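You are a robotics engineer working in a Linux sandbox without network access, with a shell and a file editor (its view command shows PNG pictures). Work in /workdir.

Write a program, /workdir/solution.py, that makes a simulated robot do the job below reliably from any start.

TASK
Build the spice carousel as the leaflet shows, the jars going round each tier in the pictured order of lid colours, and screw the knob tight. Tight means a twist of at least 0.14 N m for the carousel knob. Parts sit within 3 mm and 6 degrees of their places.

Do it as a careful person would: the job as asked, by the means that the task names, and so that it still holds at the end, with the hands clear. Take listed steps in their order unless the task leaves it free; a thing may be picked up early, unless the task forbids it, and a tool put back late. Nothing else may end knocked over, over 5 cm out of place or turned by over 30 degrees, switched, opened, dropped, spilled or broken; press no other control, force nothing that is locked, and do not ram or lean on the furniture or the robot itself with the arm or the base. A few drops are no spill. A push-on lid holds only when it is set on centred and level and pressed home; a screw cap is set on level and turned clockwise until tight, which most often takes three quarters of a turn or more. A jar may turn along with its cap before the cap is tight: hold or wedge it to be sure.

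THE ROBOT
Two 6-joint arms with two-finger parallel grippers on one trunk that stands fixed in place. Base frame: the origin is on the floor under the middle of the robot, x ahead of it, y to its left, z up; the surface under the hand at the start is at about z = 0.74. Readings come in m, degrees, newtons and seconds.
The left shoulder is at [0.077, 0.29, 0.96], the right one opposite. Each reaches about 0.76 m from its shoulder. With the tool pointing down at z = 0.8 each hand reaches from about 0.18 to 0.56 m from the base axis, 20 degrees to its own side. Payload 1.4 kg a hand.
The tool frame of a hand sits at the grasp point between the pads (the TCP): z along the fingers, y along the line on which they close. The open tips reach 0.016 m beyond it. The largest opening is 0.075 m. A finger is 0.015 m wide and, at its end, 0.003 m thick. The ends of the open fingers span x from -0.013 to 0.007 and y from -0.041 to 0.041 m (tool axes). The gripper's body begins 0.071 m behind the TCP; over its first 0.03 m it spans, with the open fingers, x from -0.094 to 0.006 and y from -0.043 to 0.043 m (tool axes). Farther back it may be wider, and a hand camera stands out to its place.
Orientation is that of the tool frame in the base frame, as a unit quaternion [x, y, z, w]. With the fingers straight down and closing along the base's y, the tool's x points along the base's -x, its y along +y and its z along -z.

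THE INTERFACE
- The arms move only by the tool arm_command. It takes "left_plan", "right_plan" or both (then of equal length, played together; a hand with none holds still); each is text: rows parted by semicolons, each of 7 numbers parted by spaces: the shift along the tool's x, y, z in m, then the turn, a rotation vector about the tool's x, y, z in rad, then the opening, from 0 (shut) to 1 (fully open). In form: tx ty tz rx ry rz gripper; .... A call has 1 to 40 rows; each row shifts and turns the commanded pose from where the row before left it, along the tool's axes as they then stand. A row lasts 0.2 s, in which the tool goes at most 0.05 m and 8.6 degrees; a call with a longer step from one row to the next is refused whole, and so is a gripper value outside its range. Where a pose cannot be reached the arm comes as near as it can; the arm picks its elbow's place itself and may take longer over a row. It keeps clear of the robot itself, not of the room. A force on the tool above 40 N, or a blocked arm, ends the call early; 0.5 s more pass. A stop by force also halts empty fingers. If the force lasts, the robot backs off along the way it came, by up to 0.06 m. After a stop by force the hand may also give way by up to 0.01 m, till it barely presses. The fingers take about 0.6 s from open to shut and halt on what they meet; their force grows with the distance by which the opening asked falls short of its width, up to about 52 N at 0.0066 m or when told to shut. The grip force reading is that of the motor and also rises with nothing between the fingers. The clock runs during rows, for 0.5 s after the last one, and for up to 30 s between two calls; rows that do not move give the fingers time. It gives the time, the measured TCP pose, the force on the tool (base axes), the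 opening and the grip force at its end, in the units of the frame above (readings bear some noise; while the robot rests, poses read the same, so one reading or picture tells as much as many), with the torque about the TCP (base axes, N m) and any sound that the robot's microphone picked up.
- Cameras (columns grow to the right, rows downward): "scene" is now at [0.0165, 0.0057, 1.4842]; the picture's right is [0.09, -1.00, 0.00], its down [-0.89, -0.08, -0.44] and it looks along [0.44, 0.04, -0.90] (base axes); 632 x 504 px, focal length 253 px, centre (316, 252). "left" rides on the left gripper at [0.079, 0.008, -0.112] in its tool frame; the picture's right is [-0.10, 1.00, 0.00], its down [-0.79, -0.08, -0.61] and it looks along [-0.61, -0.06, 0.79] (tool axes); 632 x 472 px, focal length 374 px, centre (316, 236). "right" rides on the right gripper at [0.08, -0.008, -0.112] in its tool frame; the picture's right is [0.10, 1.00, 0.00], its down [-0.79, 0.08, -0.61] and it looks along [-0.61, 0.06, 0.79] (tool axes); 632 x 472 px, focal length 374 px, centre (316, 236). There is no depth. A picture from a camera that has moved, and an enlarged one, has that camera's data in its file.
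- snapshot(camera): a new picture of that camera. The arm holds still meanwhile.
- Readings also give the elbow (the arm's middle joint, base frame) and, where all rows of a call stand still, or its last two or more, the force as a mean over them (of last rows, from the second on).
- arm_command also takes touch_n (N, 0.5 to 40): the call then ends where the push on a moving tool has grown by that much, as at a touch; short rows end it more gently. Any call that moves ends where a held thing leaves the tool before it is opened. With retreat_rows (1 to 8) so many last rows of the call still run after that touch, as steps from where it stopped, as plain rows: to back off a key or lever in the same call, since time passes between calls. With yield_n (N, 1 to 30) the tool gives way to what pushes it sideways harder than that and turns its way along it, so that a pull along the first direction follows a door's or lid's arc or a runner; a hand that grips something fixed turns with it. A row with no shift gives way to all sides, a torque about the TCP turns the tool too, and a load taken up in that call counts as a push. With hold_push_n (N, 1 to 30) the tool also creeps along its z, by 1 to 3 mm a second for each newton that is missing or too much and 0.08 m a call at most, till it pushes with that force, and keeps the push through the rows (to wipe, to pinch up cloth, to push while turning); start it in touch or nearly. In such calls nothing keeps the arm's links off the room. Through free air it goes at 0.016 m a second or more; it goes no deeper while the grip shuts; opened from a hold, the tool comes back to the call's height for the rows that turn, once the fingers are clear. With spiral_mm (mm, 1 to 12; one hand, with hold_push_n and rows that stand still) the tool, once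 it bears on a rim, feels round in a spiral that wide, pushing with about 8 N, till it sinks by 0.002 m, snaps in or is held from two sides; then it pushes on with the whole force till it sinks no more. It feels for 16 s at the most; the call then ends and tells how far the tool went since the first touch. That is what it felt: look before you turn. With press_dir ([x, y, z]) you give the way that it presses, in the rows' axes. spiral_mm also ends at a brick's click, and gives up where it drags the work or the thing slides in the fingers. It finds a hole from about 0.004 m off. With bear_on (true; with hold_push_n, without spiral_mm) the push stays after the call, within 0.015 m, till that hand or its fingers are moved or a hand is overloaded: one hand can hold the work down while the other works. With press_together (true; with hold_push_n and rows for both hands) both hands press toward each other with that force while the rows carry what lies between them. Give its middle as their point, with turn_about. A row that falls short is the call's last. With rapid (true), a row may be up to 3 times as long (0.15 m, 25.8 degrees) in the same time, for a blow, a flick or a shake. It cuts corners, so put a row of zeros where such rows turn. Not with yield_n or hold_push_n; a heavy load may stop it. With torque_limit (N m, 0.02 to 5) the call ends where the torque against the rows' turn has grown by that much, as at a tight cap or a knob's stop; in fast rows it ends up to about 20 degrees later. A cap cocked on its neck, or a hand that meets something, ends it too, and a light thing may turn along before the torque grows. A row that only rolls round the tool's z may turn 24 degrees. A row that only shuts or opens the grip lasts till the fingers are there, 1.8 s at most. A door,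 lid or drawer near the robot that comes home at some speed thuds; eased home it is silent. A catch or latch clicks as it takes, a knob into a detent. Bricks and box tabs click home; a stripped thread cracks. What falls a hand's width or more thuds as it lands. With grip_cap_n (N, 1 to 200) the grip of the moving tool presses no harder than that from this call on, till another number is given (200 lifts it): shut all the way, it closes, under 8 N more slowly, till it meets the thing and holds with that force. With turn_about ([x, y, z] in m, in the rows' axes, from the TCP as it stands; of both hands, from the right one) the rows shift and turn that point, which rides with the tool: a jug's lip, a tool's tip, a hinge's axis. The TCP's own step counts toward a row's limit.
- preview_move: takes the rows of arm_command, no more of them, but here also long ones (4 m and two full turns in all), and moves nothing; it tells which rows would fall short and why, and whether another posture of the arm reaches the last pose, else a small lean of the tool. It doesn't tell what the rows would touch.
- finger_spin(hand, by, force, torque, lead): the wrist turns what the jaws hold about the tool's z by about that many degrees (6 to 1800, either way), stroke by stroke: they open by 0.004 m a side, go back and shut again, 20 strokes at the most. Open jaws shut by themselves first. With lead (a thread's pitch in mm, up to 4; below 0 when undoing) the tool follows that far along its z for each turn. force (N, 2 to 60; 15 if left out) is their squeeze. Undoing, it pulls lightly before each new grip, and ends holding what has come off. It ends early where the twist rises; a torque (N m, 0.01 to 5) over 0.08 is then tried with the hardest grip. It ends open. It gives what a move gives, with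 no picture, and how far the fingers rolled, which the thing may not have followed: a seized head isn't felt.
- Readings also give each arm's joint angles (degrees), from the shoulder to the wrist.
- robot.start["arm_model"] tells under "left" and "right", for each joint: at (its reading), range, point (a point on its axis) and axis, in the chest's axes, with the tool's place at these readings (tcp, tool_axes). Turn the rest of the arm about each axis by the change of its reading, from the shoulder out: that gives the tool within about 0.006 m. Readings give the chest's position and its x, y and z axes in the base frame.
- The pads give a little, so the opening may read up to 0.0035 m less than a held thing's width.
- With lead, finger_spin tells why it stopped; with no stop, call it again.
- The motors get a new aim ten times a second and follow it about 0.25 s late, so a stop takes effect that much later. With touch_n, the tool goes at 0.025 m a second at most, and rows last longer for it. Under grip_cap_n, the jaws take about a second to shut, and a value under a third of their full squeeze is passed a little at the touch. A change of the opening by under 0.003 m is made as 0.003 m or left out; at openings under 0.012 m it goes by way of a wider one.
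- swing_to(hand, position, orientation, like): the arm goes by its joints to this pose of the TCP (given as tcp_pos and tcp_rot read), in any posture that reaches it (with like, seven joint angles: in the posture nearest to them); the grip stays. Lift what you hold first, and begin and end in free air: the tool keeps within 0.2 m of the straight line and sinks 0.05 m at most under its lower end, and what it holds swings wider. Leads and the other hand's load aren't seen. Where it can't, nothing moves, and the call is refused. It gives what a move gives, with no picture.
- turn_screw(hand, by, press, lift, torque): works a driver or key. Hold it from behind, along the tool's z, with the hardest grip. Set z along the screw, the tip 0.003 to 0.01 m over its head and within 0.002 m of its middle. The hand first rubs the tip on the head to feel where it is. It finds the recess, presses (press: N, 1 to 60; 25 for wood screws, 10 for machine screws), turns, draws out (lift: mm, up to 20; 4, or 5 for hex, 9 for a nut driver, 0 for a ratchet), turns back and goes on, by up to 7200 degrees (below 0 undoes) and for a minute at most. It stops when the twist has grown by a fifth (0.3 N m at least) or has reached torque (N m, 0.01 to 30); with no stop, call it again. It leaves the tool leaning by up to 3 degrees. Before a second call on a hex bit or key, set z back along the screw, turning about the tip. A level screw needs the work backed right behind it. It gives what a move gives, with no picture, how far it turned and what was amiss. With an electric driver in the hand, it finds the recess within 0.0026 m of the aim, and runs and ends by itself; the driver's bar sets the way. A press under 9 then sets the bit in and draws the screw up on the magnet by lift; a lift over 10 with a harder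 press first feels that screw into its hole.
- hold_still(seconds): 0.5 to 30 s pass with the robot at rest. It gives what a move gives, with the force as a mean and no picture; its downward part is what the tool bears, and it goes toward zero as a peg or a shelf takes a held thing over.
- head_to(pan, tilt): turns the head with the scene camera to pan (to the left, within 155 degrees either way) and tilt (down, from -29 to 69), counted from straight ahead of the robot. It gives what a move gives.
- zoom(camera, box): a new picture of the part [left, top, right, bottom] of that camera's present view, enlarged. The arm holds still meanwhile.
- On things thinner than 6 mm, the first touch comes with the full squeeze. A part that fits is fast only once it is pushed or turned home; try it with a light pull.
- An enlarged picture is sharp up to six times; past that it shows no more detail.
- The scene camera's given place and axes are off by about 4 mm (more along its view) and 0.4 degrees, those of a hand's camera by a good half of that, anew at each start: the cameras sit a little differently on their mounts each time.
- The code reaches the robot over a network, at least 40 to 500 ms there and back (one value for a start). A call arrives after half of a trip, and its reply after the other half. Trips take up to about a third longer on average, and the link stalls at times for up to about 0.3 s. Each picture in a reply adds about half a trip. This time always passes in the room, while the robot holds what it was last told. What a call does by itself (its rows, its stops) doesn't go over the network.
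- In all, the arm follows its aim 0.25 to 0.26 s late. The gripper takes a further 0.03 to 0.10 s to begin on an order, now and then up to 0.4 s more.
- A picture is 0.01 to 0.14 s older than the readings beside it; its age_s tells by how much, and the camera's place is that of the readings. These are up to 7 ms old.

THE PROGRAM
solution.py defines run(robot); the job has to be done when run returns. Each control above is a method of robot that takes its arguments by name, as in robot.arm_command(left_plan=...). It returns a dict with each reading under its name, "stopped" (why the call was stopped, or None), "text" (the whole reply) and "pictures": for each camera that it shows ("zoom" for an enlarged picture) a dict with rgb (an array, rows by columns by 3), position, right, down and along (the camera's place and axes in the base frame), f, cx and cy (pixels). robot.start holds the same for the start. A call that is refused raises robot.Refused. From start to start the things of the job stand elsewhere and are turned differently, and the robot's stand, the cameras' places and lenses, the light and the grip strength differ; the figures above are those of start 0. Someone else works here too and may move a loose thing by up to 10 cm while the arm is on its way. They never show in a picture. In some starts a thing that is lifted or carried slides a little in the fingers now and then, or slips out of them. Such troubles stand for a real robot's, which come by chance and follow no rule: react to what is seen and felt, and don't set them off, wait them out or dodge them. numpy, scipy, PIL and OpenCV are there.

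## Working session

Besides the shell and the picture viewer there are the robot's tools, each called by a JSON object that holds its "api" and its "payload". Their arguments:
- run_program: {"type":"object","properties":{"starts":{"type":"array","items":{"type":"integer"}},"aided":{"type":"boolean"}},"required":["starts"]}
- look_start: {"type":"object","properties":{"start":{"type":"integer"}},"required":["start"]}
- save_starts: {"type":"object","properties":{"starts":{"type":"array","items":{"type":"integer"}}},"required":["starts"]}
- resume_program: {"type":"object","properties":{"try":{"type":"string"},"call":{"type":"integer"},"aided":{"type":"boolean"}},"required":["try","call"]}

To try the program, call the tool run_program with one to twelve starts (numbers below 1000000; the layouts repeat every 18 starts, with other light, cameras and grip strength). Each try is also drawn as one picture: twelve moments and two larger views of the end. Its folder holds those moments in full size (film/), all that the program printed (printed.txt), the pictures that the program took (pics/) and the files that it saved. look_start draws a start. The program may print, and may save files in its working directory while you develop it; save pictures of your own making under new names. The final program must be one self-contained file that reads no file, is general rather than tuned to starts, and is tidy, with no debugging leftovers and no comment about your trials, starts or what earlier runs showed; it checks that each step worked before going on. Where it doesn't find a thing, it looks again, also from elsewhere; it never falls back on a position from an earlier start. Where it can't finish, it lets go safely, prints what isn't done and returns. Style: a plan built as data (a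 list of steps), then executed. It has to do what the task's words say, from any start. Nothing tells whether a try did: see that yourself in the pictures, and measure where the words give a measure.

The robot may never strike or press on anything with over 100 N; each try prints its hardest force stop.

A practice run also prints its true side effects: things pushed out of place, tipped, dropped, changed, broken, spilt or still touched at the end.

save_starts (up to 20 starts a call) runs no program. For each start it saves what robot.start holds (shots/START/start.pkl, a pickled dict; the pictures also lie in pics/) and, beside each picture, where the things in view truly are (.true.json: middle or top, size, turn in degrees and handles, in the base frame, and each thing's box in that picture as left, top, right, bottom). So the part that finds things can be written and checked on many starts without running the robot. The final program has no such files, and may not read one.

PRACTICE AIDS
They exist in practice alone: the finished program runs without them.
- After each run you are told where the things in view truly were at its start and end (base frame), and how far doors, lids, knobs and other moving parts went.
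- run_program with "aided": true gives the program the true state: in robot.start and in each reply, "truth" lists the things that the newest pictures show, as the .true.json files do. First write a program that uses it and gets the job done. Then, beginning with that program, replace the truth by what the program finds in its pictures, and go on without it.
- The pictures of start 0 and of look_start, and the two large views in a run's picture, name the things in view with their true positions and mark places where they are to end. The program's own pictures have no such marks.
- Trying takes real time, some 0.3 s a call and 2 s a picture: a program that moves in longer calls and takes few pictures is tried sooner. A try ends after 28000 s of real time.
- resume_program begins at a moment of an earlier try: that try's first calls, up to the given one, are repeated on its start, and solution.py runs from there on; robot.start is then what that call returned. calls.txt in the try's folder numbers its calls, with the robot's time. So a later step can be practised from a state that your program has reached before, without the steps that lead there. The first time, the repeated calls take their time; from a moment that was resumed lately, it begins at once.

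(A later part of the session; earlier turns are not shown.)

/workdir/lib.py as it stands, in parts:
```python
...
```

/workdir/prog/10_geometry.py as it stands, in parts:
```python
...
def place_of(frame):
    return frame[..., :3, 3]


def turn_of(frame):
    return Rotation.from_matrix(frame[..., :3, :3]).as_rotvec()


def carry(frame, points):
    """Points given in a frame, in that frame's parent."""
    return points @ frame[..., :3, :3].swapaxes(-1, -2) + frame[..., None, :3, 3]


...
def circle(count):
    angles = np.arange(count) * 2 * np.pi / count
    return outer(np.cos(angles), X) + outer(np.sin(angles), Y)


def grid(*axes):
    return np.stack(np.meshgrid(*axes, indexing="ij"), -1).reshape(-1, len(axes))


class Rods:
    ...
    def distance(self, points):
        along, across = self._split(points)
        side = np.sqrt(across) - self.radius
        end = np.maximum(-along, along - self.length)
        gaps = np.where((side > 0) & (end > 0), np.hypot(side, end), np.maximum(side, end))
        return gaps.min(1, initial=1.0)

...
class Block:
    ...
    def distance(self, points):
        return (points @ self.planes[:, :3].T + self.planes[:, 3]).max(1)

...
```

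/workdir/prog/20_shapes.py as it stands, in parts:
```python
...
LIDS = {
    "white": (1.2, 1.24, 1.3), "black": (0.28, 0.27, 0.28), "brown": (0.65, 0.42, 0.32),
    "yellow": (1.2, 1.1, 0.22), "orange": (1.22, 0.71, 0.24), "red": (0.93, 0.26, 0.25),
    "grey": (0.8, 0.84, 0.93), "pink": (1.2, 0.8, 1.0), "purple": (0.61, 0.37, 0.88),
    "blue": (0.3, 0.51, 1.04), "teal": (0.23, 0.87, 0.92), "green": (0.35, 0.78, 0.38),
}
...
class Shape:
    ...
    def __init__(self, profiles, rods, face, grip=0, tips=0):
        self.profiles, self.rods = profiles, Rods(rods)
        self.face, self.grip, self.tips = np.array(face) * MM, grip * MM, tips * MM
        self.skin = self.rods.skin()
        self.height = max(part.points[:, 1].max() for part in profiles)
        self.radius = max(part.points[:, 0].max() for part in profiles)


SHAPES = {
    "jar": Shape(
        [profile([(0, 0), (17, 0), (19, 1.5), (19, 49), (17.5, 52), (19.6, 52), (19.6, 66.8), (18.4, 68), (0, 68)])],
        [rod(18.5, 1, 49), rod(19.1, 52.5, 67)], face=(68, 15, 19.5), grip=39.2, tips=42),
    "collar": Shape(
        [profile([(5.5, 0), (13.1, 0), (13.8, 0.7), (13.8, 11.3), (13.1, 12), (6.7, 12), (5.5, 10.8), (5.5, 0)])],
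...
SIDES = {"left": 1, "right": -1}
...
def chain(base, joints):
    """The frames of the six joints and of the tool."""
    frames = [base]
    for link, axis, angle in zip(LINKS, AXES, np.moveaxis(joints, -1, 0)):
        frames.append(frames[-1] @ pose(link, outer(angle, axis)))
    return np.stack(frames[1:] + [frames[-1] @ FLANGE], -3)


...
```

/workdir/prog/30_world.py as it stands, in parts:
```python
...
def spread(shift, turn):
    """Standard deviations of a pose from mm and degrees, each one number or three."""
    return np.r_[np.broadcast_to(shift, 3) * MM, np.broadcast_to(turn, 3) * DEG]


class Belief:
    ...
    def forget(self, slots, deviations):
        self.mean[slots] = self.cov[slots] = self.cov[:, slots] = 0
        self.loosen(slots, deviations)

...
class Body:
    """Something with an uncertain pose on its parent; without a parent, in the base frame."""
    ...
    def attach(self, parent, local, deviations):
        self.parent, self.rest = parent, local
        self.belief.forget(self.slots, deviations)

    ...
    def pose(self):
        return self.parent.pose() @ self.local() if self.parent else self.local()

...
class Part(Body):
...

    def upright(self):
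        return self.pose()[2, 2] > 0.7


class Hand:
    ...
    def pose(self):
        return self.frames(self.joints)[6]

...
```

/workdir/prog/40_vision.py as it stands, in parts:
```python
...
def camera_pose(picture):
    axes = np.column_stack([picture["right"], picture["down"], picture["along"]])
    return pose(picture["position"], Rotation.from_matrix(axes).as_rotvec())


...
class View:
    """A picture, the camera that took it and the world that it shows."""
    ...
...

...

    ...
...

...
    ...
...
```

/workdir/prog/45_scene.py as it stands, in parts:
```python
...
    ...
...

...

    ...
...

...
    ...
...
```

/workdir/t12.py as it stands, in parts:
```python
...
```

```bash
        table = grid(*[np.arange(*span, 0.015) for span in WORKSPACE], (TABLE,))
        colours = self.colours(table[self.shows(table)])
        self.image /= np.median(colours if len(colours) > 20 else self.image.reshape(-1, 3), 0) + 1

    def refresh(self):
        self.frame = self.camera.pose()
        self.eye = place_of(self.frame)

    def project(self, points):
        local = (points - self.eye) @ self.frame[:3, :3]
        return self.centre + self.focal * local[..., :2] / np.maximum(local[..., 2:], 1e-4)

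    def sample(self, pixels):
        """The colours at an array of pixels; black outside the picture."""
        if not pixels.size:
            return np.zeros(pixels.shape[:-1] + (3,))
        sheet = np.atleast_3d(pixels.clip(-9, 9999).astype(np.float32)).reshape(len(pixels), -1, 2)
        return cv2.remap(self.image, sheet, None, cv2.INTER_LINEAR).reshape(pixels.shape[:-1] + (3,))

    def colours(self, points):
        return self.sample(self.project(points))

    def shows(self, points, ignored=None):
        """Which points lie in the picture with nothing in front of them."""
        pixels = self.project(points)
        shown = ((pixels > 6) & (pixels < np.array(self.image.shape[1::-1]) - 7)).all(1)
        if shown.any():
            for solid in self.screens + [self.world.rods(but=[ignored])]:
                shown[shown] = ~solid.hides(points[shown], self.eye, 2 * MM)
        return shown

    def edges(self, part, frame):
        """The visible outline of a part at a pose: pixels, normals and their motion with a twist."""
        eye = place_of(inverse(frame) @ self.frame)
        points, tangents = outline(part.shape, eye, max(4 * norm(eye) / self.focal, 1.5 * MM))
        shown = self.shows(carry(frame, points), part)
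        shown[shown] = ~part.shape.rods.hides(points[shown], eye, 0)
        points, tangents = carry(frame, points[shown]), tangents[shown] @ frame[:3, :3].T
        pixels = self.project(points)
        normals = (self.project(points + 0.1 * MM * tangents) - pixels)[:, ::-1] * (1, -1)
        normals /= norm(normals, axis=1, keepdims=True) + 1e-12
        depth = (points - self.eye) @ self.frame[:3, 2]
        slope = np.c_[self.focal * normals, -(normals * (pixels - self.centre)).sum(1)] / depth[:, None]
        slope = slope @ self.frame[:3, :3].T
        return pixels, normals, np.c_[slope, np.cross(points - place_of(frame), slope)]

    def across(self, pixels, normals, reach):
        """The contrast at every half pixel along the normals, from -reach to reach."""
        steps = np.arange(-2 * reach - 2, 2 * reach + 3) / 2
        line = pixels[:, None] + steps[:, None] * normals[:, None]
        along = (normals[:, ::-1] * (1, -1))[:, None]
        colours = sum(self.sample(line + shift * along) for shift in (-1.5, 0, 1.5)) / 3
        return contrast(colours[:, 4:], colours[:, :-4])

    def fit(self, part, widest=10):
        """Fit a part's outline near where it is believed to be; None if too little of it is in view."""
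        frame = part.pose()
        pixels, normals, slopes = self.edges(part, frame)
        if len(pixels) < 12:
            return None
        motion = motion_at(place_of(frame), part.motion() - self.camera.motion())
        cov = motion @ self.world.belief.cov @ motion.T + np.diag(spread(0.15, 0.05) ** 2)
        doubt = np.sqrt(((slopes @ cov) * slopes).sum(1).mean())
        reach = int(3 * min(doubt, widest)) + 3
        strength, rows = self.across(pixels, normals, reach), np.arange(len(pixels))

        def score(twists):
            steps = np.rint(2 * (twists @ slopes.T + reach)).astype(int)
            return strength[rows, steps.clip(0, 4 * reach)].mean(1)

        twist = best_sample(score, cov * min(1, widest / doubt) ** 2, 300, self.world.random)
        unit = np.hypot(0.7, 0.2 * MM * self.focal / norm(place_of(frame) - self.eye))
        for blurs in ((2.5, 2, 1.5), (1.5, 1, 1)):
            pixels, normals, slopes = self.edges(part, twisted(frame, twist))
            if len(pixels) < 12:
                return None
            offsets, heights = peaks(self.across(pixels, normals, 7))
            offsets += (slopes @ twist)[:, None]
            for blur in blurs:
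                weights = heights**2 * np.exp(-((offsets - (slopes @ twist)[:, None]) / (blur * unit)) ** 2 / 2)
                found = np.take_along_axis(offsets, weights.argmax(1)[:, None], 1)[:, 0]
                weights = weights.max(1)
                trust = slopes.T * weights / (unit**2 * np.sqrt(weights.sum() + 1))
                weight, pull = trust @ slopes, trust @ found
                twist = np.linalg.solve(inverse(cov) + weight, pull)
        return Fit(np.minimum(weights / 0.2, 1).mean(), len(pixels), twisted(frame, twist), motion, weight, pull)

    def accept(self, fit):
        self.world.belief.update(fit.motion, fit.weight, fit.pull)
        self.refresh()

    def align(self):
        """Bring a camera whose pose is still rough into line, by the colours of the parts' tops."""
        parts = [part for part in self.world.known() if part.upright() and not part.parent]
        points = np.vstack([carry(part.pose(), face_points(part.shape)) for part in parts])
        wanted = np.repeat([part.colour for part in parts], len(points) // len(parts), 0)
        motion = motion_at(self.eye, self.camera.motion())
        cov = motion @ self.world.belief.cov @ motion.T
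        pixels = grid(*[np.arange(0, size, 8) for size in self.image.shape[1::-1]])
        rays = carry(self.frame, np.c_[(pixels - self.centre) / self.focal, np.ones(len(pixels))] * 0.2)
        free = ~np.any([block.hides(rays, self.eye, 2 * MM) for block in self.camera.parent.blocks()], 0)
        free = np.pad(free.reshape(-1, len(range(0, len(self.image), 8))), 1)

        def score(twists):
            seen = self.project(carry(self.frame @ inverse(twisted(self.frame, twists)), points))
            cells = (seen / 8 + 1.5).clip(0, np.array(free.shape) - 1).astype(int)
            return ((likeness(self.sample(seen), wanted) - 0.3) * free[cells[..., 0], cells[..., 1]]).sum(1) / 20

        weight = np.diag(spread(0.1, 0.02) ** -2)
        self.world.belief.update(motion, weight, weight @ best_sample(score, cov, 4000, self.world.random), False)
        self.refresh()

    def flat(self, height):
        """The picture laid on the workspace at some height."""
        xs, ys = (np.arange(*span, CELL) for span in WORKSPACE)
        return self.colours(grid(xs, ys, (TABLE + height,)).reshape(len(xs), len(ys), 3))

    def disc_spots(self, shape, colours):
        """For each colour, poses at which the picture shows such a top face, the likeliest first."""
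        height, inner, rim = shape.face
        image = self.flat(height)
        insides = [slid(image, inner * way) for way in circle(12)]
        edge = sum(contrast(inside, slid(image, (rim + 3 * MM) * way)) ** 2
                   for inside, way in zip(insides, circle(12))) / 12
        mean = sum(insides) / 12
        even = 1 - sum(contrast(inside, mean) ** 2 for inside in insides) / 12
        return [[pose(place) for place, _ in summits(edge * even * likeness(mean, colour))] for colour in colours]

    def knob_spots(self):
        """Poses at which the picture shows a knob on its side."""
        image = self.flat(18 * MM)
        wood, brass = (cv2.blur(likeness(image, colour), (7, 7)) for colour in (WALNUT, BRASS))
        ways = circle(36)
        scores = np.array([slid(wood, 0.014 * way) * slid(wood, 0.019 * way) * wood * slid(brass, -0.02 * way)
                           for way in ways])
        return [pose(place, scores[:, i, j].argmax() * 2 * np.pi / len(ways) * Z) @ KNOB_LYING
                for place, (i, j) in summits(scores.max(0))]

    def leaflet(self):
        """The pose of the leaflet's board, and how well its drawings match there."""
        points = carry(LEAN, np.array([(0, y, z) for y, z, _ in DRAWINGS]))
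        best = (0, None)
        for heading in np.arange(-12, 13, 2) * DEG:
            for x in np.arange(0.45, 0.85, 3 * MM):
                frames = pose(grid((x,), np.arange(-0.3, 0.3, 3 * MM), (TABLE,)), heading * Z)
                scores = likeness(self.colours(carry(frames, points)), [c for *_, c in DRAWINGS]).mean(1)
                best = max(best, (scores.max(), frames[scores.argmax()]), key=lambda pair: pair[0])
        return best


def face_points(shape):
    return shape.face[0] * Z + shape.face[1] * circle(8)


def peaks(strength):
    """The sub-pixel offsets and the heights of the maxima of contrast rows; other heights are 0."""
    before, middle, after = strength[:, :-2], strength[:, 1:-1], strength[:, 2:]
    top = (middle >= before) & (middle > after) & (middle > 0.2)
    steps = (np.arange(middle.shape[1]) - middle.shape[1] // 2) / 2
    return steps + top * (after - before) / 4 / np.maximum(2 * middle - before - after, 1e-6), top * middle


def slid(image, shift):
    """A workspace image in which each cell holds what lies a shift away from it."""
    matrix = np.array([(1, 0, -shift[1] / CELL), (0, 1, -shift[0] / CELL)])
    return cv2.warpAffine(image, matrix, image.shape[1::-1], borderMode=cv2.BORDER_REPLICATE)


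def summits(scores, count=5):
    """The places and cells of a workspace image's highest local maxima."""
    cells = np.argwhere((scores == maximum_filter(scores, 11)) & (scores > 0.01))
    cells = cells[np.argsort(-scores[tuple(cells.T)])[:count]]
    return [(np.r_[np.array(WORKSPACE)[:, 0] + CELL * cell, TABLE], cell) for cell in cells]

E
cat > 45_scene.py <<'E'

class World:
    """The parts, the cameras and the arms as they are believed to be."""

    def __init__(self):
        self.belief, self.random = Belief(), np.random.default_rng(0)
        self.hands, self.leaflet = [], []
        names = ["foot"] + [name for _, name in PLAN]
        self.parts = [Part(self.belief, name) for name in names]
        self.foot = self.parts[0]

    def known(self):
        return [part for part in self.parts if part.known]

    def missing(self):
        return [part for part in self.parts if not part.known]

    def rods(self, but=()):
        rows = [part.rods().rows for part in self.known() if part not in but]
        return Rods(np.vstack(rows) if rows else [])

    def screens(self):
        """All but the parts that can stand in a camera's way."""
        return [PLATE, *self.leaflet] + [solid for hand in self.hands for solid in hand.blocks()]

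    def is_free(self, part, frame):
        """Whether a part could stand at a pose without running into another one."""
        points = carry(frame, part.shape.skin)
        return all(solid.distance(points).min() > -4 * MM for solid in [self.rods(but=[part])] + self.leaflet)

    def check(self, view):
        """Refine the belief by all that a view shows. Returns each part's grade, if it is in view."""
        def size(part):
            return part.shape.radius / norm(place_of(part.pose()) - view.eye)

        grades = {}
        for part in sorted(self.known(), key=size, reverse=True):
            fit = view.fit(part)
            if fit:
                grades[part] = fit.grade
                if fit.grade > SEEN:
                    view.accept(fit)
        return grades

    def search(self, view):
        """Look for the missing parts all over a view."""
        for shape in sorted(SHAPES.values(), key=lambda shape: -shape.radius):
            parts = [part for part in self.missing() if part.shape is shape]
            if not parts:
                continue
            spots = view.disc_spots(shape, [part.colour for part in parts])
            if shape is SHAPES["turntable"]:
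                spots = [[frame @ pose(turn=k * 10 * DEG * Z) for frame in frames[:3] for k in range(6)]
                         for frames in spots]
            if shape is SHAPES["knob"]:
                spots = [view.knob_spots() + spots[0]]
            offers = [(self.rate(view, part, frame), part) for part, frames in zip(parts, spots) for frame in frames]
            for (worth, frame), part in sorted(offers, key=lambda offer: -offer[0][0]):
                if worth > 0.3 and not part.known and self.is_free(part, frame):
                    part.attach(None, frame, ON_TABLE)
                    fit = view.fit(part, widest=2)
                    part.known = bool(fit) and fit.grade > SEEN
                    if part.known:
                        view.accept(fit)

    def rate(self, view, part, frame):
        """How much the picture near a pose looks like a part, and the pose that fits best."""
        part.attach(None, frame, ON_TABLE)
        fit = view.fit(part, widest=3 * MM * view.focal / norm(place_of(frame) - view.eye))
        if not fit or fit.grade < SEEN:
            return 0, frame
        top = face_points(part.shape) if part.upright() else outer(np.linspace(0.036, 0.048, 8), Z)
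        top = carry(fit.frame, top)
        shown = view.shows(top, part)
        if shown.mean() < 0.6:
            return 0, frame
        return fit.grade * likeness(np.median(view.colours(top[shown]), 0), part.colour) ** 0.5, fit.frame

E
cd /workdir && cat > lib.py <<'E'
import glob,os
os.environ['OPENBLAS_NUM_THREADS']='1'
for _f in sorted(glob.glob('/workdir/prog/[0-8]*.py')): exec(compile(open(_f).read(),_f,'exec'))
import pickle,time,sys
from PIL import Image
np.set_printoptions(precision=3,suppress=True,linewidth=170)
def overlay(v,parts,sc=1,grades={}):
    im=(np.clip(v.image*.62,0,1)**.8*255).astype(np.uint8)
    if sc!=1: im=cv2.resize(im,None,fx=sc,fy=sc,interpolation=cv2.INTER_CUBIC)
    for p in parts:
        u,n,s=v.edges(p,p.pose())
        for x in u: cv2.circle(im,tuple(((x+.5)*sc*16-8).astype(int)),14,(0,255,0) if grades.get(p,1)>SEEN else (255,0,255),-1,cv2.LINE_AA,4)
        if len(u): cv2.putText(im,p.name+(' %.2f'%grades[p] if p in grades else ''),tuple((u.max(0)*sc).astype(int)),0,.45,(0,0,255),1)
    return im
E
cat > t12.py <<'E'
exec(open('lib.py').read())
def stitch(log):
    T={l['ij']:l['pic'] for l in log if l['h']=='scene'};ni,nj=np.max(list(T),0)+1
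    return dict(T[0,0],rgb=np.vstack([np.hstack([T[i,j]['rgb'] for i in range(ni)]) for j in range(nj)]))
def setup(run):
    log,truth=pickle.load(open(run+'/log.pkl','rb'));w=World();pic=stitch(log)
    w.hands=[Hand(w.belief,s) for s in SIDES]
    for h in w.hands: h.joints=np.radians([72*h.sign,-10,10,-5,0,0])
    cam=Body(w.belief,None,camera_pose(pic),spread(3,.3));t=time.time()
    v=View(w,cam,pic);s,f=v.leaflet();print('leaflet',s,place_of(f),turn_of(f)/DEG,time.time()-t);w.leaflet=[LEAFLET.moved(f)];v.screens=w.screens()
    w.search(v);print('search',time.time()-t,[p.name for p in w.missing()],w.belief.mean[cam.slots]/spread(1,1))
    return log,truth,w,v,cam
if __name__=='__main__':
  for run in sys.argv[1:]:
    log,truth,w,v,cam=setup(run);t=time.time();g=w.check(v);print('check',time.time()-t)
    C=np.array([t['centre'][:2] for t in truth])
    for p in w.known():
        x=place_of(p.pose())[:2];k=norm(C-x,axis=1).argmin();top=carry(p.pose(),face_points(p.shape) if p.upright() else outer(np.linspace(0.036, 0.048, 8), Z))
        print('%-9s'%p.name,'%.2f'%g.get(p,-1),x,truth[k]['name'],((x-C[k])*1000).round(1),np.median(v.colours(top),0).round(2),p.colour)
    Image.fromarray(overlay(v,w.known(),1,g)[150:900,500:2050]).save('/tmp/a.png')
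E
python3 t12.py runs/010_start19 runs/010_start24 runs/010_start27
```

```text
leaflet 0.91447216 [0.588 0.015 0.74 ] [0. 0. 0.] 0.4892771244049072
search 4.713961362838745 [] [-0.148 -0.249  0.763  0.194 -0.054 -0.015]
check 0.22786760330200195
foot      0.95 [ 0.351 -0.01 ] carousel foot [ 2.7 -3.7] [0.29 0.28 0.28] [0.25 0.25 0.26]
collar    1.00 [0.27  0.198] brass collar [ 1.7 -3.4] [0.87 0.67 0.16] [0.9  0.66 0.18]
turntable 0.98 [ 0.395 -0.39 ] jar turntable [ 1.1 -2.9] [0.67 0.51 0.3 ] [0.75 0.56 0.3 ]
white     0.90 [0.225 0.267] garlic jar [ 2.  -4.2] [0.95 0.94 0.93] [1.2  1.24 1.3 ]
black     0.93 [ 0.213 -0.064] pepper jar [ 1.7 -2.7] [0.26 0.25 0.25] [0.28 0.27 0.28]
brown     0.98 [ 0.394 -0.131] cumin jar [ 2.2 -2.8] [0.76 0.53 0.39] [0.65 0.42 0.32]
yellow    0.99 [0.52  0.107] turmeric jar [ 2.  -3.7] [1.11 1.   0.24] [1.2  1.1  0.22]
orange    0.99 [ 0.489 -0.056] paprika jar [ 2.3 -3.1] [1.15 0.7  0.25] [1.22 0.71 0.24]
red       0.99 [0.196 0.028] chili jar [ 1.2 -3.4] [0.76 0.24 0.22] [0.93 0.26 0.25]
spacer    1.00 [0.36  0.165] spacer tube [ 2.3 -3.9] [0.32 0.31 0.33] [0.25 0.25 0.26]
turntable 0.98 [ 0.395 -0.39 ] jar turntable [ 1.1 -2.9] [0.67 0.51 0.3 ] [0.75 0.56 0.3 ]
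collar    1.00 [0.27  0.198] brass collar [ 1.8 -3.4] [0.87 0.67 0.16] [0.9  0.66 0.18]
knob      0.61 [ 0.337 -0.334] jar turntable [-57.2  52.9] [0.4  0.27 0.15] [0.4  0.27 0.22]
grey      0.87 [ 0.382 -0.216] thyme jar [81.2  9.1] [0.93 0.95 1.02] [0.8  0.84 0.93]
pink      0.94 [0.415 0.179] spacer tube [57.3  9.9] [1.1  0.77 0.94] [1.2 0.8 1. ]
purple    0.98 [0.297 0.408] sumac jar [ 1.4 -4.9] [0.47 0.27 0.65] [0.61 0.37 0.88]
blue      0.90 [ 0.303 -0.228] thyme jar [ 1.9 -2.9] [0.33 0.56 1.08] [0.3  0.51 1.04]
teal      0.97 [0.368 0.248] mint jar [ 1.9 -4.1] [0.27 0.98 1.03] [0.23 0.87 0.92]
green     0.95 [ 0.297 -0.149] oregano jar [ 1.3 -2.6] [0.4  0.84 0.42] [0.35 0.78 0.38]
leaflet 0.9690593 [0.585 0.015 0.74 ] [0. 0. 2.] 0.5329370498657227
search 4.789588689804077 [] [-0.177  0.003  0.882 -0.029  0.009  0.003]
check 0.23683857917785645
foot      0.96 [0.381 0.029] carousel foot [ 1.3 -0.9] [0.25 0.25 0.25] [0.25 0.25 0.26]
collar    1.00 [0.433 0.228] brass collar [ 0.7 -1.4] [0.96 0.75 0.18] [0.9  0.66 0.18]
turntable 1.00 [ 0.424 -0.38 ] jar turntable [ 1.7 -1.3] [0.7  0.55 0.31] [0.75 0.56 0.3 ]
white     0.93 [0.36  0.322] garlic jar [ 0.9 -1.6] [1.2  1.24 1.29] [1.2  1.24 1.3 ]
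black     0.95 [ 0.245 -0.067] pepper jar [ 0.3 -0.3] [0.24 0.24 0.24] [0.28 0.27 0.28]
brown     0.93 [ 0.295 -0.182] cumin jar [0.1 0.4] [0.6  0.39 0.29] [0.65 0.42 0.32]
yellow    0.97 [0.326 0.428] turmeric jar [ 1.8 -2.1] [1.04 0.89 0.19] [1.2  1.1  0.22]
orange    0.99 [0.25  0.015] paprika jar [ 0.5 -1. ] [1.13 0.63 0.23] [1.22 0.71 0.24]
red       0.98 [0.362 0.245] chili jar [ 1.4 -1.7] [0.98 0.27 0.24] [0.93 0.26 0.25]
spacer    1.00 [ 0.338 -0.095] spacer tube [ 1.  -0.1] [0.26 0.26 0.27] [0.25 0.25 0.26]
turntable 1.00 [ 0.424 -0.38 ] jar turntable [ 1.7 -1.3] [0.7  0.55 0.31] [0.75 0.56 0.3 ]
collar    1.00 [0.433 0.228] brass collar [ 0.7 -1.4] [0.96 0.75 0.18] [0.9  0.66 0.18]
knob      0.86 [0.262 0.125] paprika jar [ 12.9 108.6] [0.36 0.24 0.19] [0.4  0.27 0.22]
grey      0.95 [ 0.437 -0.192] spacer tube [ 99.7 -97.3] [0.82 0.85 0.92] [0.8  0.84 0.93]
pink      0.93 [0.227 0.356] turmeric jar [-96.6 -73.6] [1.08 0.69 0.84] [1.2 0.8 1. ]
purple    0.99 [0.19  0.227] sumac jar [ 1.3 -1.3] [0.37 0.24 0.52] [0.61 0.37 0.88]
blue      0.97 [0.516 0.01 ] thyme jar [-0.3 -0.8] [0.27 0.46 0.98] [0.3  0.51 1.04]
teal      0.98 [0.459 0.16 ] mint jar [ 0.3 -1.2] [0.21 0.79 0.83] [0.23 0.87 0.92]
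green     0.97 [ 0.194 -0.172] oregano jar [0.5 0.8] [0.27 0.6  0.29] [0.35 0.78 0.38]
leaflet 0.90281063 [ 0.609 -0.063  0.74 ] [ 0.  0. -2.] 0.5141279697418213
search 4.67250394821167 [] [-0.18   0.067 -1.506 -0.103 -0.037 -0.001]
check 0.2607872486114502
foot      0.97 [ 0.377 -0.07 ] carousel foot [0.1 5.8] [0.28 0.27 0.27] [0.25 0.25 0.26]
collar    1.00 [ 0.323 -0.183] brass collar [-0.2  5.6] [1.06 0.83 0.2 ] [0.9  0.66 0.18]
turntable 0.99 [ 0.384 -0.427] jar turntable [0.5 5.3] [0.77 0.59 0.32] [0.75 0.56 0.3 ]
white     0.96 [ 0.518 -0.084] garlic jar [0.1 5.2] [1.27 1.34 1.42] [1.2  1.24 1.3 ]
black     0.98 [ 0.297 -0.27 ] pepper jar [-0.7  5.7] [0.27 0.27 0.27] [0.28 0.27 0.28]
brown     0.96 [ 0.532 -0.224] cumin jar [-0.2  5.2] [0.65 0.43 0.32] [0.65 0.42 0.32]
yellow    0.99 [0.347 0.058] turmeric jar [0.5 4.5] [1.23 1.1  0.25] [1.2  1.1  0.22]
orange    0.96 [ 0.249 -0.186] paprika jar [0.3 5.9] [1.17 0.66 0.24] [1.22 0.71 0.24]
red       0.98 [0.331 0.132] chili jar [-0.1  5.3] [0.98 0.27 0.26] [0.93 0.26 0.25]
spacer    1.00 [0.488 0.043] spacer tube [0.4 5.2] [0.28 0.28 0.29] [0.25 0.25 0.26]
turntable 1.00 [0.378 0.363] jar turntable [-0.7  5. ] [0.66 0.5  0.31] [0.75 0.56 0.3 ]
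collar    1.00 [ 0.323 -0.183] brass collar [-0.2  5.6] [1.06 0.83 0.2 ] [0.9  0.66 0.18]
knob      0.92 [ 0.186 -0.3  ] pepper jar [-112.1  -24.4] [0.38 0.25 0.2 ] [0.4  0.27 0.22]
grey      0.97 [ 0.552 -0.329] cumin jar [ 20.2 -99.6] [0.84 0.86 0.93] [0.8  0.84 0.93]
pink      0.96 [0.48  0.136] ginger jar [0.8 5.3] [1.21 0.81 1.  ] [1.2 0.8 1. ]
purple    0.94 [0.261 0.139] sumac jar [0.4 4.7] [0.54 0.33 0.78] [0.61 0.37 0.88]
blue      0.98 [ 0.385 -0.228] thyme jar [-0.3  5.8] [0.32 0.52 1.07] [0.3  0.51 1.04]
teal      0.96 [ 0.204 -0.009] mint jar [0.4 5. ] [0.23 0.74 0.78] [0.23 0.87 0.92]
green     0.95 [ 0.229 -0.415] oregano jar [-0.1  7. ] [0.36 0.81 0.39] [0.35 0.78 0.38]
```

```bash
cd /workdir && python3 - <<'E'
import re
s=open('prog/45_scene.py').read()
a=s.index('    def is_free');b=s.index('    def check')
s=s[:a]+'''    def is_free(self, part, frame, gap=-4 * MM):
        """Whether there is room on the table for a part at a pose."""
        middle = carry(frame, part.shape.middle)
        gaps = [norm((other.middle() - middle)[0, :2]) - other.shape.radius
                for other in self.known() if other is not part and not other.parent]
        gaps += [board.distance(middle)[0] for board in self.leaflet]
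        return min(gaps, default=1) - part.shape.radius > gap

'''+s[b:]
open('prog/45_scene.py','w').write(s)
s=open('prog/30_world.py').read()
s=s.replace('''    def upright(self):''','''    def middle(self):
        return carry(self.pose(), self.shape.middle)

    def upright(self):''')
open('prog/30_world.py','w').write(s)
s=open('prog/20_shapes.py').read()
s=s.replace('''for part in profiles)


SHAPES''','''for part in profiles)
        self.middle = outer([self.height / 2], Z)


SHAPES''')
open('prog/20_shapes.py','w').write(s)
E
cat > t13.py <<'E'
exec(open('t12.py').read().split("if __name__")[0])
ims=[];V=[]
for run in sys.argv[1:]:
    log,truth,w,v,cam=setup(run);st=None
    for p in w.known():
        if p.name in LIDS:
            d=v.eye-place_of(p.pose());a=np.arctan2(d[1],d[0])+np.linspace(-.9,.9,9);pts=np.array([(.019*np.cos(t),.019*np.sin(t),z) for t in a for z in(.006,.01,.044)])+place_of(p.pose())
            sh=v.shows(pts,p)
            if p.name in('white','grey') and sh.any(): print(p.name,np.median(v.colours(pts[sh]),0).round(2))
    cams={}
    for l in log:
        if l['h'] not in SIDES: continue
        h=w.hands[list(SIDES).index(l['h'])];h.joints=l['q'];w.belief.forget(h.play,h.PLAY)
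        if h not in cams: cams[h]=Body(w.belief,h,inverse(chain(h.base,h.joints)[6])@camera_pose(l['pic']),spread(2,.2))
        t=time.time();v=View(w,cams[h],l['pic']);v.align();t1=time.time();g=w.check(v);t2=time.time();m=w.missing();w.search(v)
        print(l['h'],'%.1f %.1f %.1f'%(t1-t,t2-t1,time.time()-t2),' '.join('%s %.2f'%(p.name,x) for p,x in g.items()),'FOUND',[(p.name,place_of(p.pose())) for p in m if p.known])
        print('    ',w.belief.mean[h.offsets]/DEG,w.belief.mean[h.play]/DEG,w.belief.mean[cams[h].slots]/spread(1,1))
        im=overlay(v,w.known(),1,g)
        for z in (.81,.855):
            P=grid((.168,),np.linspace(-.43,.43,150),(z,));P=P[(P-v.eye)@v.frame[:3,2]>.05]
            for u in v.project(P): cv2.circle(im,tuple(u.astype(int)),1,(255,0,0),-1)
        ims.append(im);V.append((v.frame,v.focal,v.centre,v.image))
        if len(ims)%3==0: h.joints=np.radians([72*h.sign,-10,10,-5,0,0])
    C=np.array([t['centre'][:2] for t in truth]);E=[]
    for p in w.known():
        x=place_of(p.pose())[:2];k=norm(C-x,axis=1).argmin()
        if norm(x-C[k])<.02: E.append((x-C[k])*1000)
    print(np.mean(E,0),np.std(E,0),w.belief.mean[cam.slots]/spread(1,1))
Image.fromarray(np.vstack([np.hstack(ims[i:i+3]) for i in (0,3)])).save('/tmp/a.png');pickle.dump(V,open('/tmp/V.pkl','wb'))
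E
python3 t13.py runs/010_start19 runs/010_start24 runs/010_start27
```

```text
leaflet 0.91447216 [0.588 0.015 0.74 ] [0. 0. 0.] 0.4839935302734375
search 4.72412109375 ['knob'] [-0.096 -0.188  0.774  0.158  0.002 -0.009]
white [0.45 0.39 0.29]
grey [0.5  0.48 0.36]
left 0.3 0.1 0.5 turntable 0.99 foot 1.00 teal 0.99 pink 0.98 yellow 0.95 orange 0.98 spacer 1.00 FOUND []
     [ 0.045 -0.491  0.499  0.188 -0.557  1.408] [ 0.001 -0.001  0.001  0.    -0.003  0.002] [ 0.717 -0.077 -0.052  0.004  0.009 -0.005]
left 0.3 0.1 0.5 foot 0.93 turntable 0.96 white 0.81 red 0.97 black 0.90 brown 1.00 green 1.00 grey 0.95 blue 1.00 collar 0.95 FOUND []
     [ 0.018  0.006 -0.093  0.246 -0.049  1.364] [ 0.083  0.005  0.002  0.002  0.125 -0.   ] [ 1.981  0.86  -0.476  0.285  0.226 -0.024]
left 0.3 0.1 0.4 white 0.96 teal 0.95 pink 0.98 yellow 0.97 collar 0.96 collar 1.00 FOUND []
     [-0.269 -0.808  0.359  0.06  -0.169  1.41 ] [-0.289 -0.02  -0.02  -0.017 -0.159  0.012] [ 1.273  1.329 -1.814  0.204  0.178 -0.034]
right 0.3 0.1 0.6 turntable 0.64 foot 1.00 grey 0.75 brown 0.91 orange 1.00 FOUND []
     [-1.023  0.08  -0.549  3.049 -0.596 -3.752] [-0.028  0.    -0.001  0.005 -0.003 -0.006] [-0.536  0.397 -0.829  0.002  0.02   0.009]
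right 0.2 0.2 0.5 foot 0.89 green 0.49 black 0.64 red 0.96 pink 0.52 teal 0.54 purple 0.86 collar 0.97 collar 1.00 spacer 0.99 FOUND [('knob', array([ 0.181, -0.233,  0.752]))]
     [-1.799  0.865 -0.867  3.796 -1.061 -3.643] [-0.26   0.05   0.045  0.041 -0.1   -0.027] [ 0.573  0.282 -1.173 -0.477  0.01   0.008]
right 0.2 0.1 0.0 turntable 0.97 blue 0.61 grey 0.36 green 0.53 knob 0.67 FOUND []
     [-0.783  0.556 -0.755  3.742 -1.101 -4.252] [ 0.378 -0.007 -0.032 -0.089 -0.011  0.042] [ 0.456 -1.949 -0.891 -0.425  0.014  0.063]
[-4.687 -3.117] [1.932 0.829] [-3.896  1.962  2.003  0.233  0.19  -0.407]
leaflet 0.9690593 [0.585 0.015 0.74 ] [0. 0. 2.] 0.5715470314025879
search 4.941163539886475 [] [-0.148  0.023  0.856 -0.026  0.001  0.003]
white [0.71 0.66 0.5 ]
grey [0.57 0.61 0.45]
left 0.2 0.1 0.0 turntable 0.99 foot 0.98 red 1.00 teal 0.98 blue 0.97 collar 0.97 FOUND []
     [-0.76  -0.319  0.406 -0.882  2.07  -0.301] [-0.021 -0.001  0.001 -0.001  0.01  -0.   ] [ 0.447 -0.4    0.344 -0.026 -0.007  0.01 ]
left 0.3 0.1 0.0 foot 0.94 purple 0.93 orange 0.97 black 0.88 knob 0.82 brown 0.98 spacer 1.00 FOUND []
     [-1.722  0.218  0.388 -1.28   2.406  0.691] [ 0.033  0.035  0.019 -0.021  0.042  0.031] [ 0.617  4.434 -0.165  0.013  0.169 -0.099]
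left 0.2 0.1 0.0 turntable 1.00 white 0.96 pink 0.95 red 0.95 purple 0.91 teal 0.98 knob 0.82 collar 0.93 FOUND []
     [-1.523 -0.813  1.204 -1.599  2.269  0.189] [-0.311 -0.02  -0.002  0.039 -0.119  0.001] [-1.087  3.691 -2.037 -0.036  0.132 -0.085]
right 0.3 0.1 0.0 turntable 0.90 foot 1.00 grey 0.82 blue 0.98 FOUND []
     [ 0.222 -1.783  0.991 -2.582 -1.32   2.485] [ 0.006 -0.003  0.002 -0.004 -0.006  0.004] [ 1.843  0.254  0.822  0.009 -0.008 -0.02 ]
right 0.3 0.1 0.0 foot 0.91 black 0.95 green 0.73 orange 0.98 teal 1.00 red 0.96 collar 0.94 white 0.83 yellow 0.92 collar 1.00 FOUND []
     [ 2.65  -1.564  1.16  -3.067 -1.565  0.5  ] [ 0.154  0.01  -0.008 -0.05   0.085 -0.1  ] [-2.183 -8.59   0.544  0.356  0.166  0.185]
right 0.2 0.1 0.0 turntable 0.99 brown 0.88 green 0.91 grey 0.69 black 0.93 collar 0.85 blue 1.00 teal 1.00 FOUND []
     [ 1.467 -1.175  0.693 -3.47  -1.196  1.911] [ 0.226 -0.03   0.038  0.159  0.094  0.149] [-0.875 -2.856 -1.094  0.356 -0.02   0.045]
[1.823 0.56 ] [2.029 0.789] [ 2.785 -1.878  2.661 -0.027  0.164  0.567]
leaflet 0.90281063 [ 0.609 -0.063  0.74 ] [ 0.  0. -2.] 0.5701806545257568
search 4.805246353149414 ['collar'] [-0.185  0.07  -1.498 -0.104 -0.038 -0.001]
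white [1.03 0.98 0.84]
grey [0.55 0.6  0.43]
left 0.3 0.1 0.3 turntable 1.00 foot 1.00 yellow 0.99 pink 0.99 white 0.93 spacer 1.00 FOUND []
     [ 0.95  -0.347 -0.791  1.665 -0.276 -1.732] [ 0.026 -0.001 -0.001  0.003 -0.001 -0.003] [-0.721  0.638 -0.584 -0.003 -0.011 -0.008]
left 0.2 0.1 0.4 foot 0.93 purple 0.95 yellow 0.97 teal 0.95 orange 0.96 blue 0.98 black 0.95 green 1.00 collar 1.00 FOUND [('collar', array([0.183, 0.067, 0.74 ]))]
     [ 1.077 -0.175 -0.543  1.537  0.158 -1.515] [0.103 0.037 0.033 0.013 0.119 0.004] [ 0.094  1.126 -0.6    0.333  0.164 -0.017]
left 0.3 0.1 0.0 turntable 0.99 purple 0.95 pink 0.84 spacer 1.00 FOUND []
     [ 0.788 -1.065 -0.734  1.576  0.277 -1.598] [-0.191 -0.035 -0.034 -0.043  0.057 -0.021] [ 0.573  0.856 -0.383  0.344  0.166 -0.009]
right 0.2 0.1 0.0 turntable 0.98 foot 0.94 blue 0.95 brown 0.95 grey 0.97 white 0.95 spacer 1.00 FOUND []
     [ 0.989 -0.25   0.359  2.515 -0.093 -2.218] [ 0.027 -0.     0.001  0.004 -0.    -0.004] [-0.095  0.74  -0.329  0.012 -0.005 -0.003]
right 0.3 0.1 0.0 foot 0.93 turntable 1.00 orange 0.94 teal 0.97 yellow 0.95 red 0.96 purple 0.99 knob 0.73 FOUND []
     [ 0.12   0.888 -0.788  2.297 -0.155 -1.642] [-0.166  0.029  0.008 -0.034 -0.132  0.051] [ 7.72  -1.088 -1.59  -0.096  0.335  0.027]
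right 0.2 0.1 0.0 turntable 1.00 foot 1.00 black 0.93 green 0.86 blue 0.91 orange 0.98 knob 0.87 white 0.74 FOUND []
     [-0.001  0.537 -0.269  2.21  -0.011 -1.485] [ 0.319 -0.003 -0.017 -0.009  0.228 -0.041] [ 5.942 -1.663 -3.457 -0.041  0.293  0.043]
[-4.264  2.816] [2.419 1.165] [-2.166 -0.253  0.472 -0.002  0.108 -0.596]
```

View /tmp/a.png

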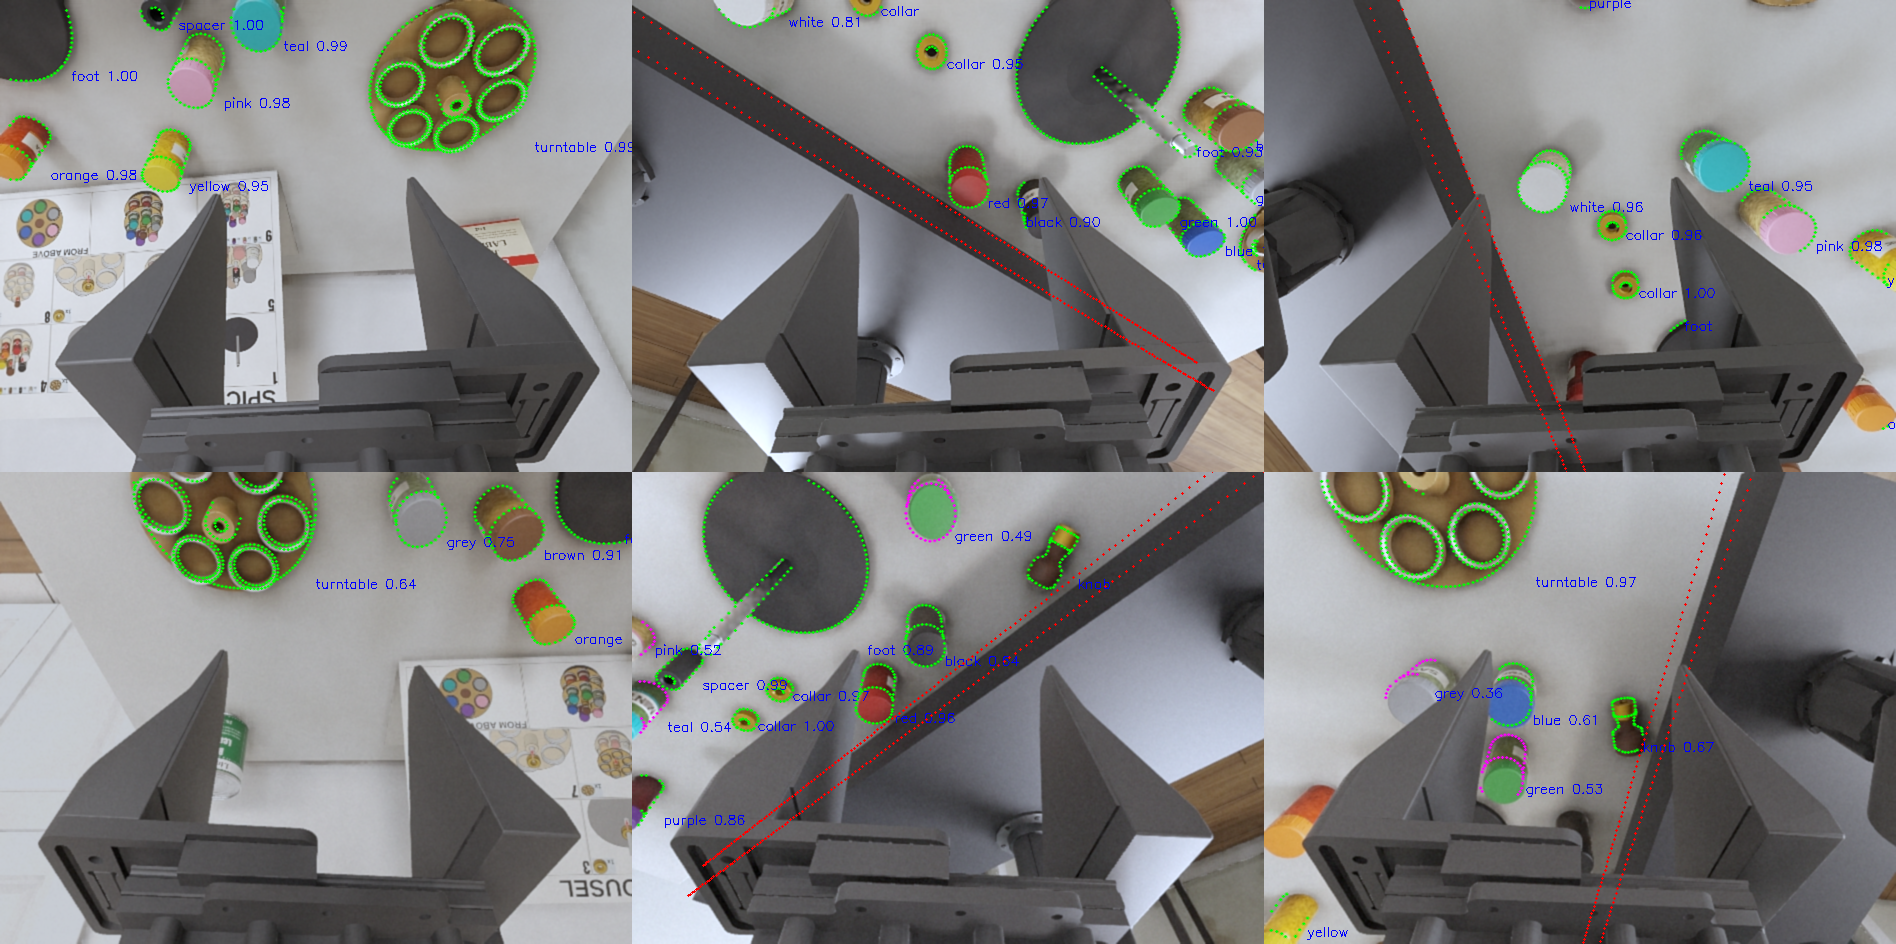

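```bash
cd /workdir && ls /tmp/pnp.pkl && python3 t8.py | grep -v '^\[' ; cat > t14.py <<'E'
exec(open('t12.py').read().split("if __name__")[0])
# PnP against true positions
out=[]
for run in sys.argv[1:]:
    log,truth,w,v,cam=setup(run);C=np.array([t['centre'][:2] for t in truth])
    for l in log:
        if l['h'] in SIDES and w.missing(): pass
    for p in w.known():
        f=p.pose();k=norm(C-f[:2,3],axis=1).argmin()
        if norm(f[:2,3]-C[k])<.02: f[:2,3]=C[k];f[2,3]=TABLE;p.attach(None,f,spread((.3,.3,.05),(.01,.01,1)))
        else: p.attach(None,f,ON_TABLE)
    cam.attach(None,cam.rest,spread(5,.5));v.refresh();w.check(v);print('scene',w.belief.mean[cam.slots]/spread(1,1))
    for l in log:
        if l['h'] not in SIDES: continue
        h=w.hands[list(SIDES).index(l['h'])];h.joints=l['q']
        w.belief.forget(h.offsets,h.OFFSETS*1.5)
        c=Body(w.belief,h,inverse(chain(h.base,h.joints)[6])@camera_pose(l['pic']),spread(2,.2))
        v=View(w,c,l['pic']);v.align();g=w.check(v);R=camera_pose(l['pic'])
        print(l['h'],(l['q']/DEG).round(),(place_of(v.frame)-place_of(R))*1000,turn_of(v.frame@inverse(R))/DEG,'%.2f'%min(g.values()),place_of(c.rest)*1000,w.belief.mean[h.offsets]/DEG)
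        out.append((v.frame,v.focal,v.centre,v.image));h.joints=np.radians([72*h.sign,-10,10,-5,0,0])
pickle.dump(out,open('/tmp/V.pkl','wb'))
E
python3 t14.py runs/010_start19 runs/010_start24 runs/010_start27
```

```text
/tmp/pnp.pkl
right  rms [0.8   2.295 1.26  0.26  0.191 0.232]
right g rms [0.768 2.303 1.075 0.261 0.191 0.229]
right b rms [0.798 1.802 1.184 0.258 0.188 0.111]
right gb rms [0.763 1.813 1.019 0.26  0.184 0.106]
   off [ 0.236 -1.392  1.464 -2.246 -0.782  0.58 ] [-3.111 -0.953 -3.162] [ 0.004 -0.045  0.027] g [0.    0.061 0.085 0.089 0.105 0.   ] b [-0.29  -0.032 -0.034 -0.036 -0.137 -0.11 ] [0. 0. 0. 0. 0. 0.]
right gbs rms [0.618 1.652 0.905 0.268 0.175 0.127]
   off [ 0.124 -2.006  1.696 -2.32  -0.76   0.64 ] [-3.616 -1.009 -4.364] [ 0.004 -0.008  0.032] g [ 0.     0.169  0.105  0.655 -0.047  0.   ] b [-0.31  -0.044 -0.036 -0.042 -0.124 -0.069] [ 0.006 -0.017 -0.004  0.015 -0.    -0.001]
right gbt rms [0.666 1.528 0.826 0.235 0.193 0.115]
   off [ 0.53  -0.233 -0.977 -0.543 -0.673  0.832] [-3.797 -1.611 -5.847] [-0.09   0.053  0.037] g [-0.     0.013  0.108 -0.123 -0.212 -0.   ] b [-0.315 -0.038 -0.038 -0.043 -0.112 -0.121] [-0.004  0.001 -0.01  -0.    -0.005 -0.01 ]
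left  rms [0.381 1.051 0.899 0.149 0.112 0.205]
left g rms [0.359 1.058 0.497 0.158 0.135 0.204]
left b rms [0.342 0.641 0.842 0.107 0.097 0.073]
left gb rms [0.325 0.665 0.472 0.114 0.109 0.073]
   off [ 0.622 -1.642  1.437 -1.355 -0.601  4.506] [ 0.198 -0.491 -3.835] [ 0.116  0.235 -0.01 ] g [-0.     0.074  0.013  0.158  0.058 -0.   ] b [-0.159 -0.066 -0.068 -0.098 -0.141 -0.092] [0. 0. 0. 0. 0. 0.]
left gbs rms [0.297 0.5   0.455 0.109 0.106 0.096]
   off [ 0.685 -1.65   1.34  -1.329 -0.569  4.476] [ 0.296 -0.506 -3.007] [ 0.156  0.239 -0.01 ] g [-0.     0.068  0.009  0.141 -0.01  -0.   ] b [-0.202 -0.062 -0.063 -0.104 -0.13  -0.049] [ 0.008  0.001 -0.001 -0.005  0.    -0.001]
left gbt rms [0.15  0.24  0.355 0.041 0.062 0.061]
   off [ 0.271  0.179 -0.601 -1.163 -0.738  4.819] [ 0.135 -0.527 -2.211] [ 0.074  0.275 -0.017] g [-0.     0.024  0.174  0.016  0.198  0.   ] b [-0.208 -0.032  0.003 -0.026 -0.113 -0.08 ] [-0.004  0.003  0.001  0.    -0.011  0.001]
leaflet 0.91447216 [0.588 0.015 0.74 ] [0. 0. 0.] 0.4719383716583252
search 4.65996527671814 ['knob'] [-0.096 -0.188  0.774  0.158  0.002 -0.009]
scene [-0.283 -0.797  3.474  0.475  0.123  0.086]
left [  0.   2.   1. -17.  -1.  -0.] [-4.161 -0.151  2.777] [-0.668  0.118  1.074] 0.95 [  79.287    8.569 -112.341] [ 0.551 -0.607  0.043  0.683 -0.527  0.658]
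left [-49.   2.   4.  -6.  -1. -90.] [-1.159  1.967  5.418] [ 1.143 -0.132  1.605] 0.77 [  80.537    7.534 -112.635] [ 0.002  0.679 -1.354  1.496  0.934  1.585]
left [-24. -12.  31. -15.  14. -76.] [-2.     1.96   1.302] [-0.036 -0.18   1.146] 0.94 [  80.425    8.071 -112.547] [ 0.403 -0.07  -0.155  0.309 -0.013  0.748]
right [ -0.   2.   1. -17.   1.  -1.] [-6.434  6.773  5.282] [ 0.258  1.641 -4.461] 0.60 [  79.804   -7.035 -112.676] [-0.443 -0.317 -0.155  2.14  -0.66  -3.958]
right [49.  2.  4. -6.  1. 89.] [  5.062 -15.604   2.629] [-3.427  1.62  -5.183] 0.20 [  78.698   -7.815 -112.138] [-2.672  2.246 -1.989  3.535 -1.047 -2.47 ]
right [ 24. -11.  30. -15. -14.  77.] [-15.301  -3.908   5.351] [-1.911 -1.194 -5.005] 0.64 [  78.938   -7.545 -112.395] [ 0.069 -0.627  0.587  1.229 -1.774 -5.364]
leaflet 0.9690593 [0.585 0.015 0.74 ] [0. 0. 2.] 0.5244684219360352
search 4.823831081390381 [] [-0.148  0.023  0.856 -0.026  0.001  0.003]
scene [-0.642  0.757  4.412 -0.093  0.125  0.118]
left [  0.   2.   0. -17.  -1.  -1.] [-2.059  1.388 -1.514] [ 2.042 -0.938 -0.473] 0.97 [  79.056    8.641 -112.456] [-0.453 -0.82   0.923 -0.99   1.962 -0.52 ]
left [-50.   1.   4.  -6.  -1. -90.] [-2.789 -9.454  3.205] [ 0.816 -2.673 -0.711] 0.82 [  80.096    7.494 -112.39 ] [-1.937  0.286  0.23  -1.592  2.598  1.174]
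left [-24. -11.  30. -15.  13. -77.] [ 1.467 -7.711  1.86 ] [ 1.301 -1.871 -1.421] 0.76 [  80.194    7.944 -112.571] [-1.665 -0.053  0.35  -1.425  1.899  0.441]
right [ -0.   2.   1. -16.   1.   1.] [ 0.63  -5.463 -3.004] [-1.993 -3.68   2.674] 0.58 [  79.726   -7.352 -112.295] [ 0.358 -1.709  1.105 -2.976 -1.32   2.733]
right [49.  0.  4. -6.  1. 90.] [-7.101 18.787  8.367] [ 2.029 -4.081  2.831] 0.70 [  79.02    -7.847 -111.895] [ 3.613 -0.831 -0.023 -3.149 -1.943 -0.686]
right [ 24. -11.  31. -15. -14.  77.] [1.264 9.5   3.627] [ 0.625 -3.348  3.488] 0.81 [  79.125   -7.637 -112.226] [ 2.378 -1.947  0.609 -2.03  -0.838  1.015]
leaflet 0.90281063 [ 0.609 -0.063  0.74 ] [ 0.  0. -2.] 0.5236716270446777
search 4.726109743118286 ['collar'] [-0.185  0.07  -1.498 -0.104 -0.038 -0.001]
scene [ 0.241 -1.082 -1.29  -0.43   0.    -0.029]
left [  0.   2.   0. -16.  -1.  -1.] [-4.638  1.033  5.067] [ 0.034  0.21  -0.69 ] 0.94 [  78.817    8.5   -112.537] [-0.059 -0.656 -0.32   1.249 -0.12  -0.619]
left [-49.   1.   4.  -6.  -1. -89.] [ 0.438 -1.412  3.232] [ 0.583 -0.139 -0.387] 0.94 [  80.264    7.69  -112.565] [-0.17   0.313 -0.666  0.761  0.485 -0.222]
left [-24. -11.  30. -15.  14. -77.] [-14.809  -5.891   8.051] [ 0.521 -2.155 -0.549] 0.53 [  80.404    8.216 -112.463] [-3.003 -3.007  1.117  0.921  1.197  2.687]
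right [  0.   2.   1. -16.   1.  -1.] [-2.16   1.306  7.626] [ 0.189  3.133 -0.842] 0.93 [  79.651   -7.196 -112.073] [-0.077  1.146 -1.65   3.545  0.015 -0.783]
right [50.  2.  4. -6.  1. 90.] [ 9.61  -9.68   1.809] [-2.528  1.317 -0.949] 0.76 [  79.056   -7.977 -112.435] [-2.427  1.199 -1.151  2.754 -0.752  1.515]
right [ 23. -11.  31. -15. -13.  77.] [ 5.406 -4.048  5.794] [-1.508  1.896 -0.49 ] 0.81 [  78.789   -7.706 -112.333] [-1.382  1.437 -1.567  2.283 -0.769  0.908]
```

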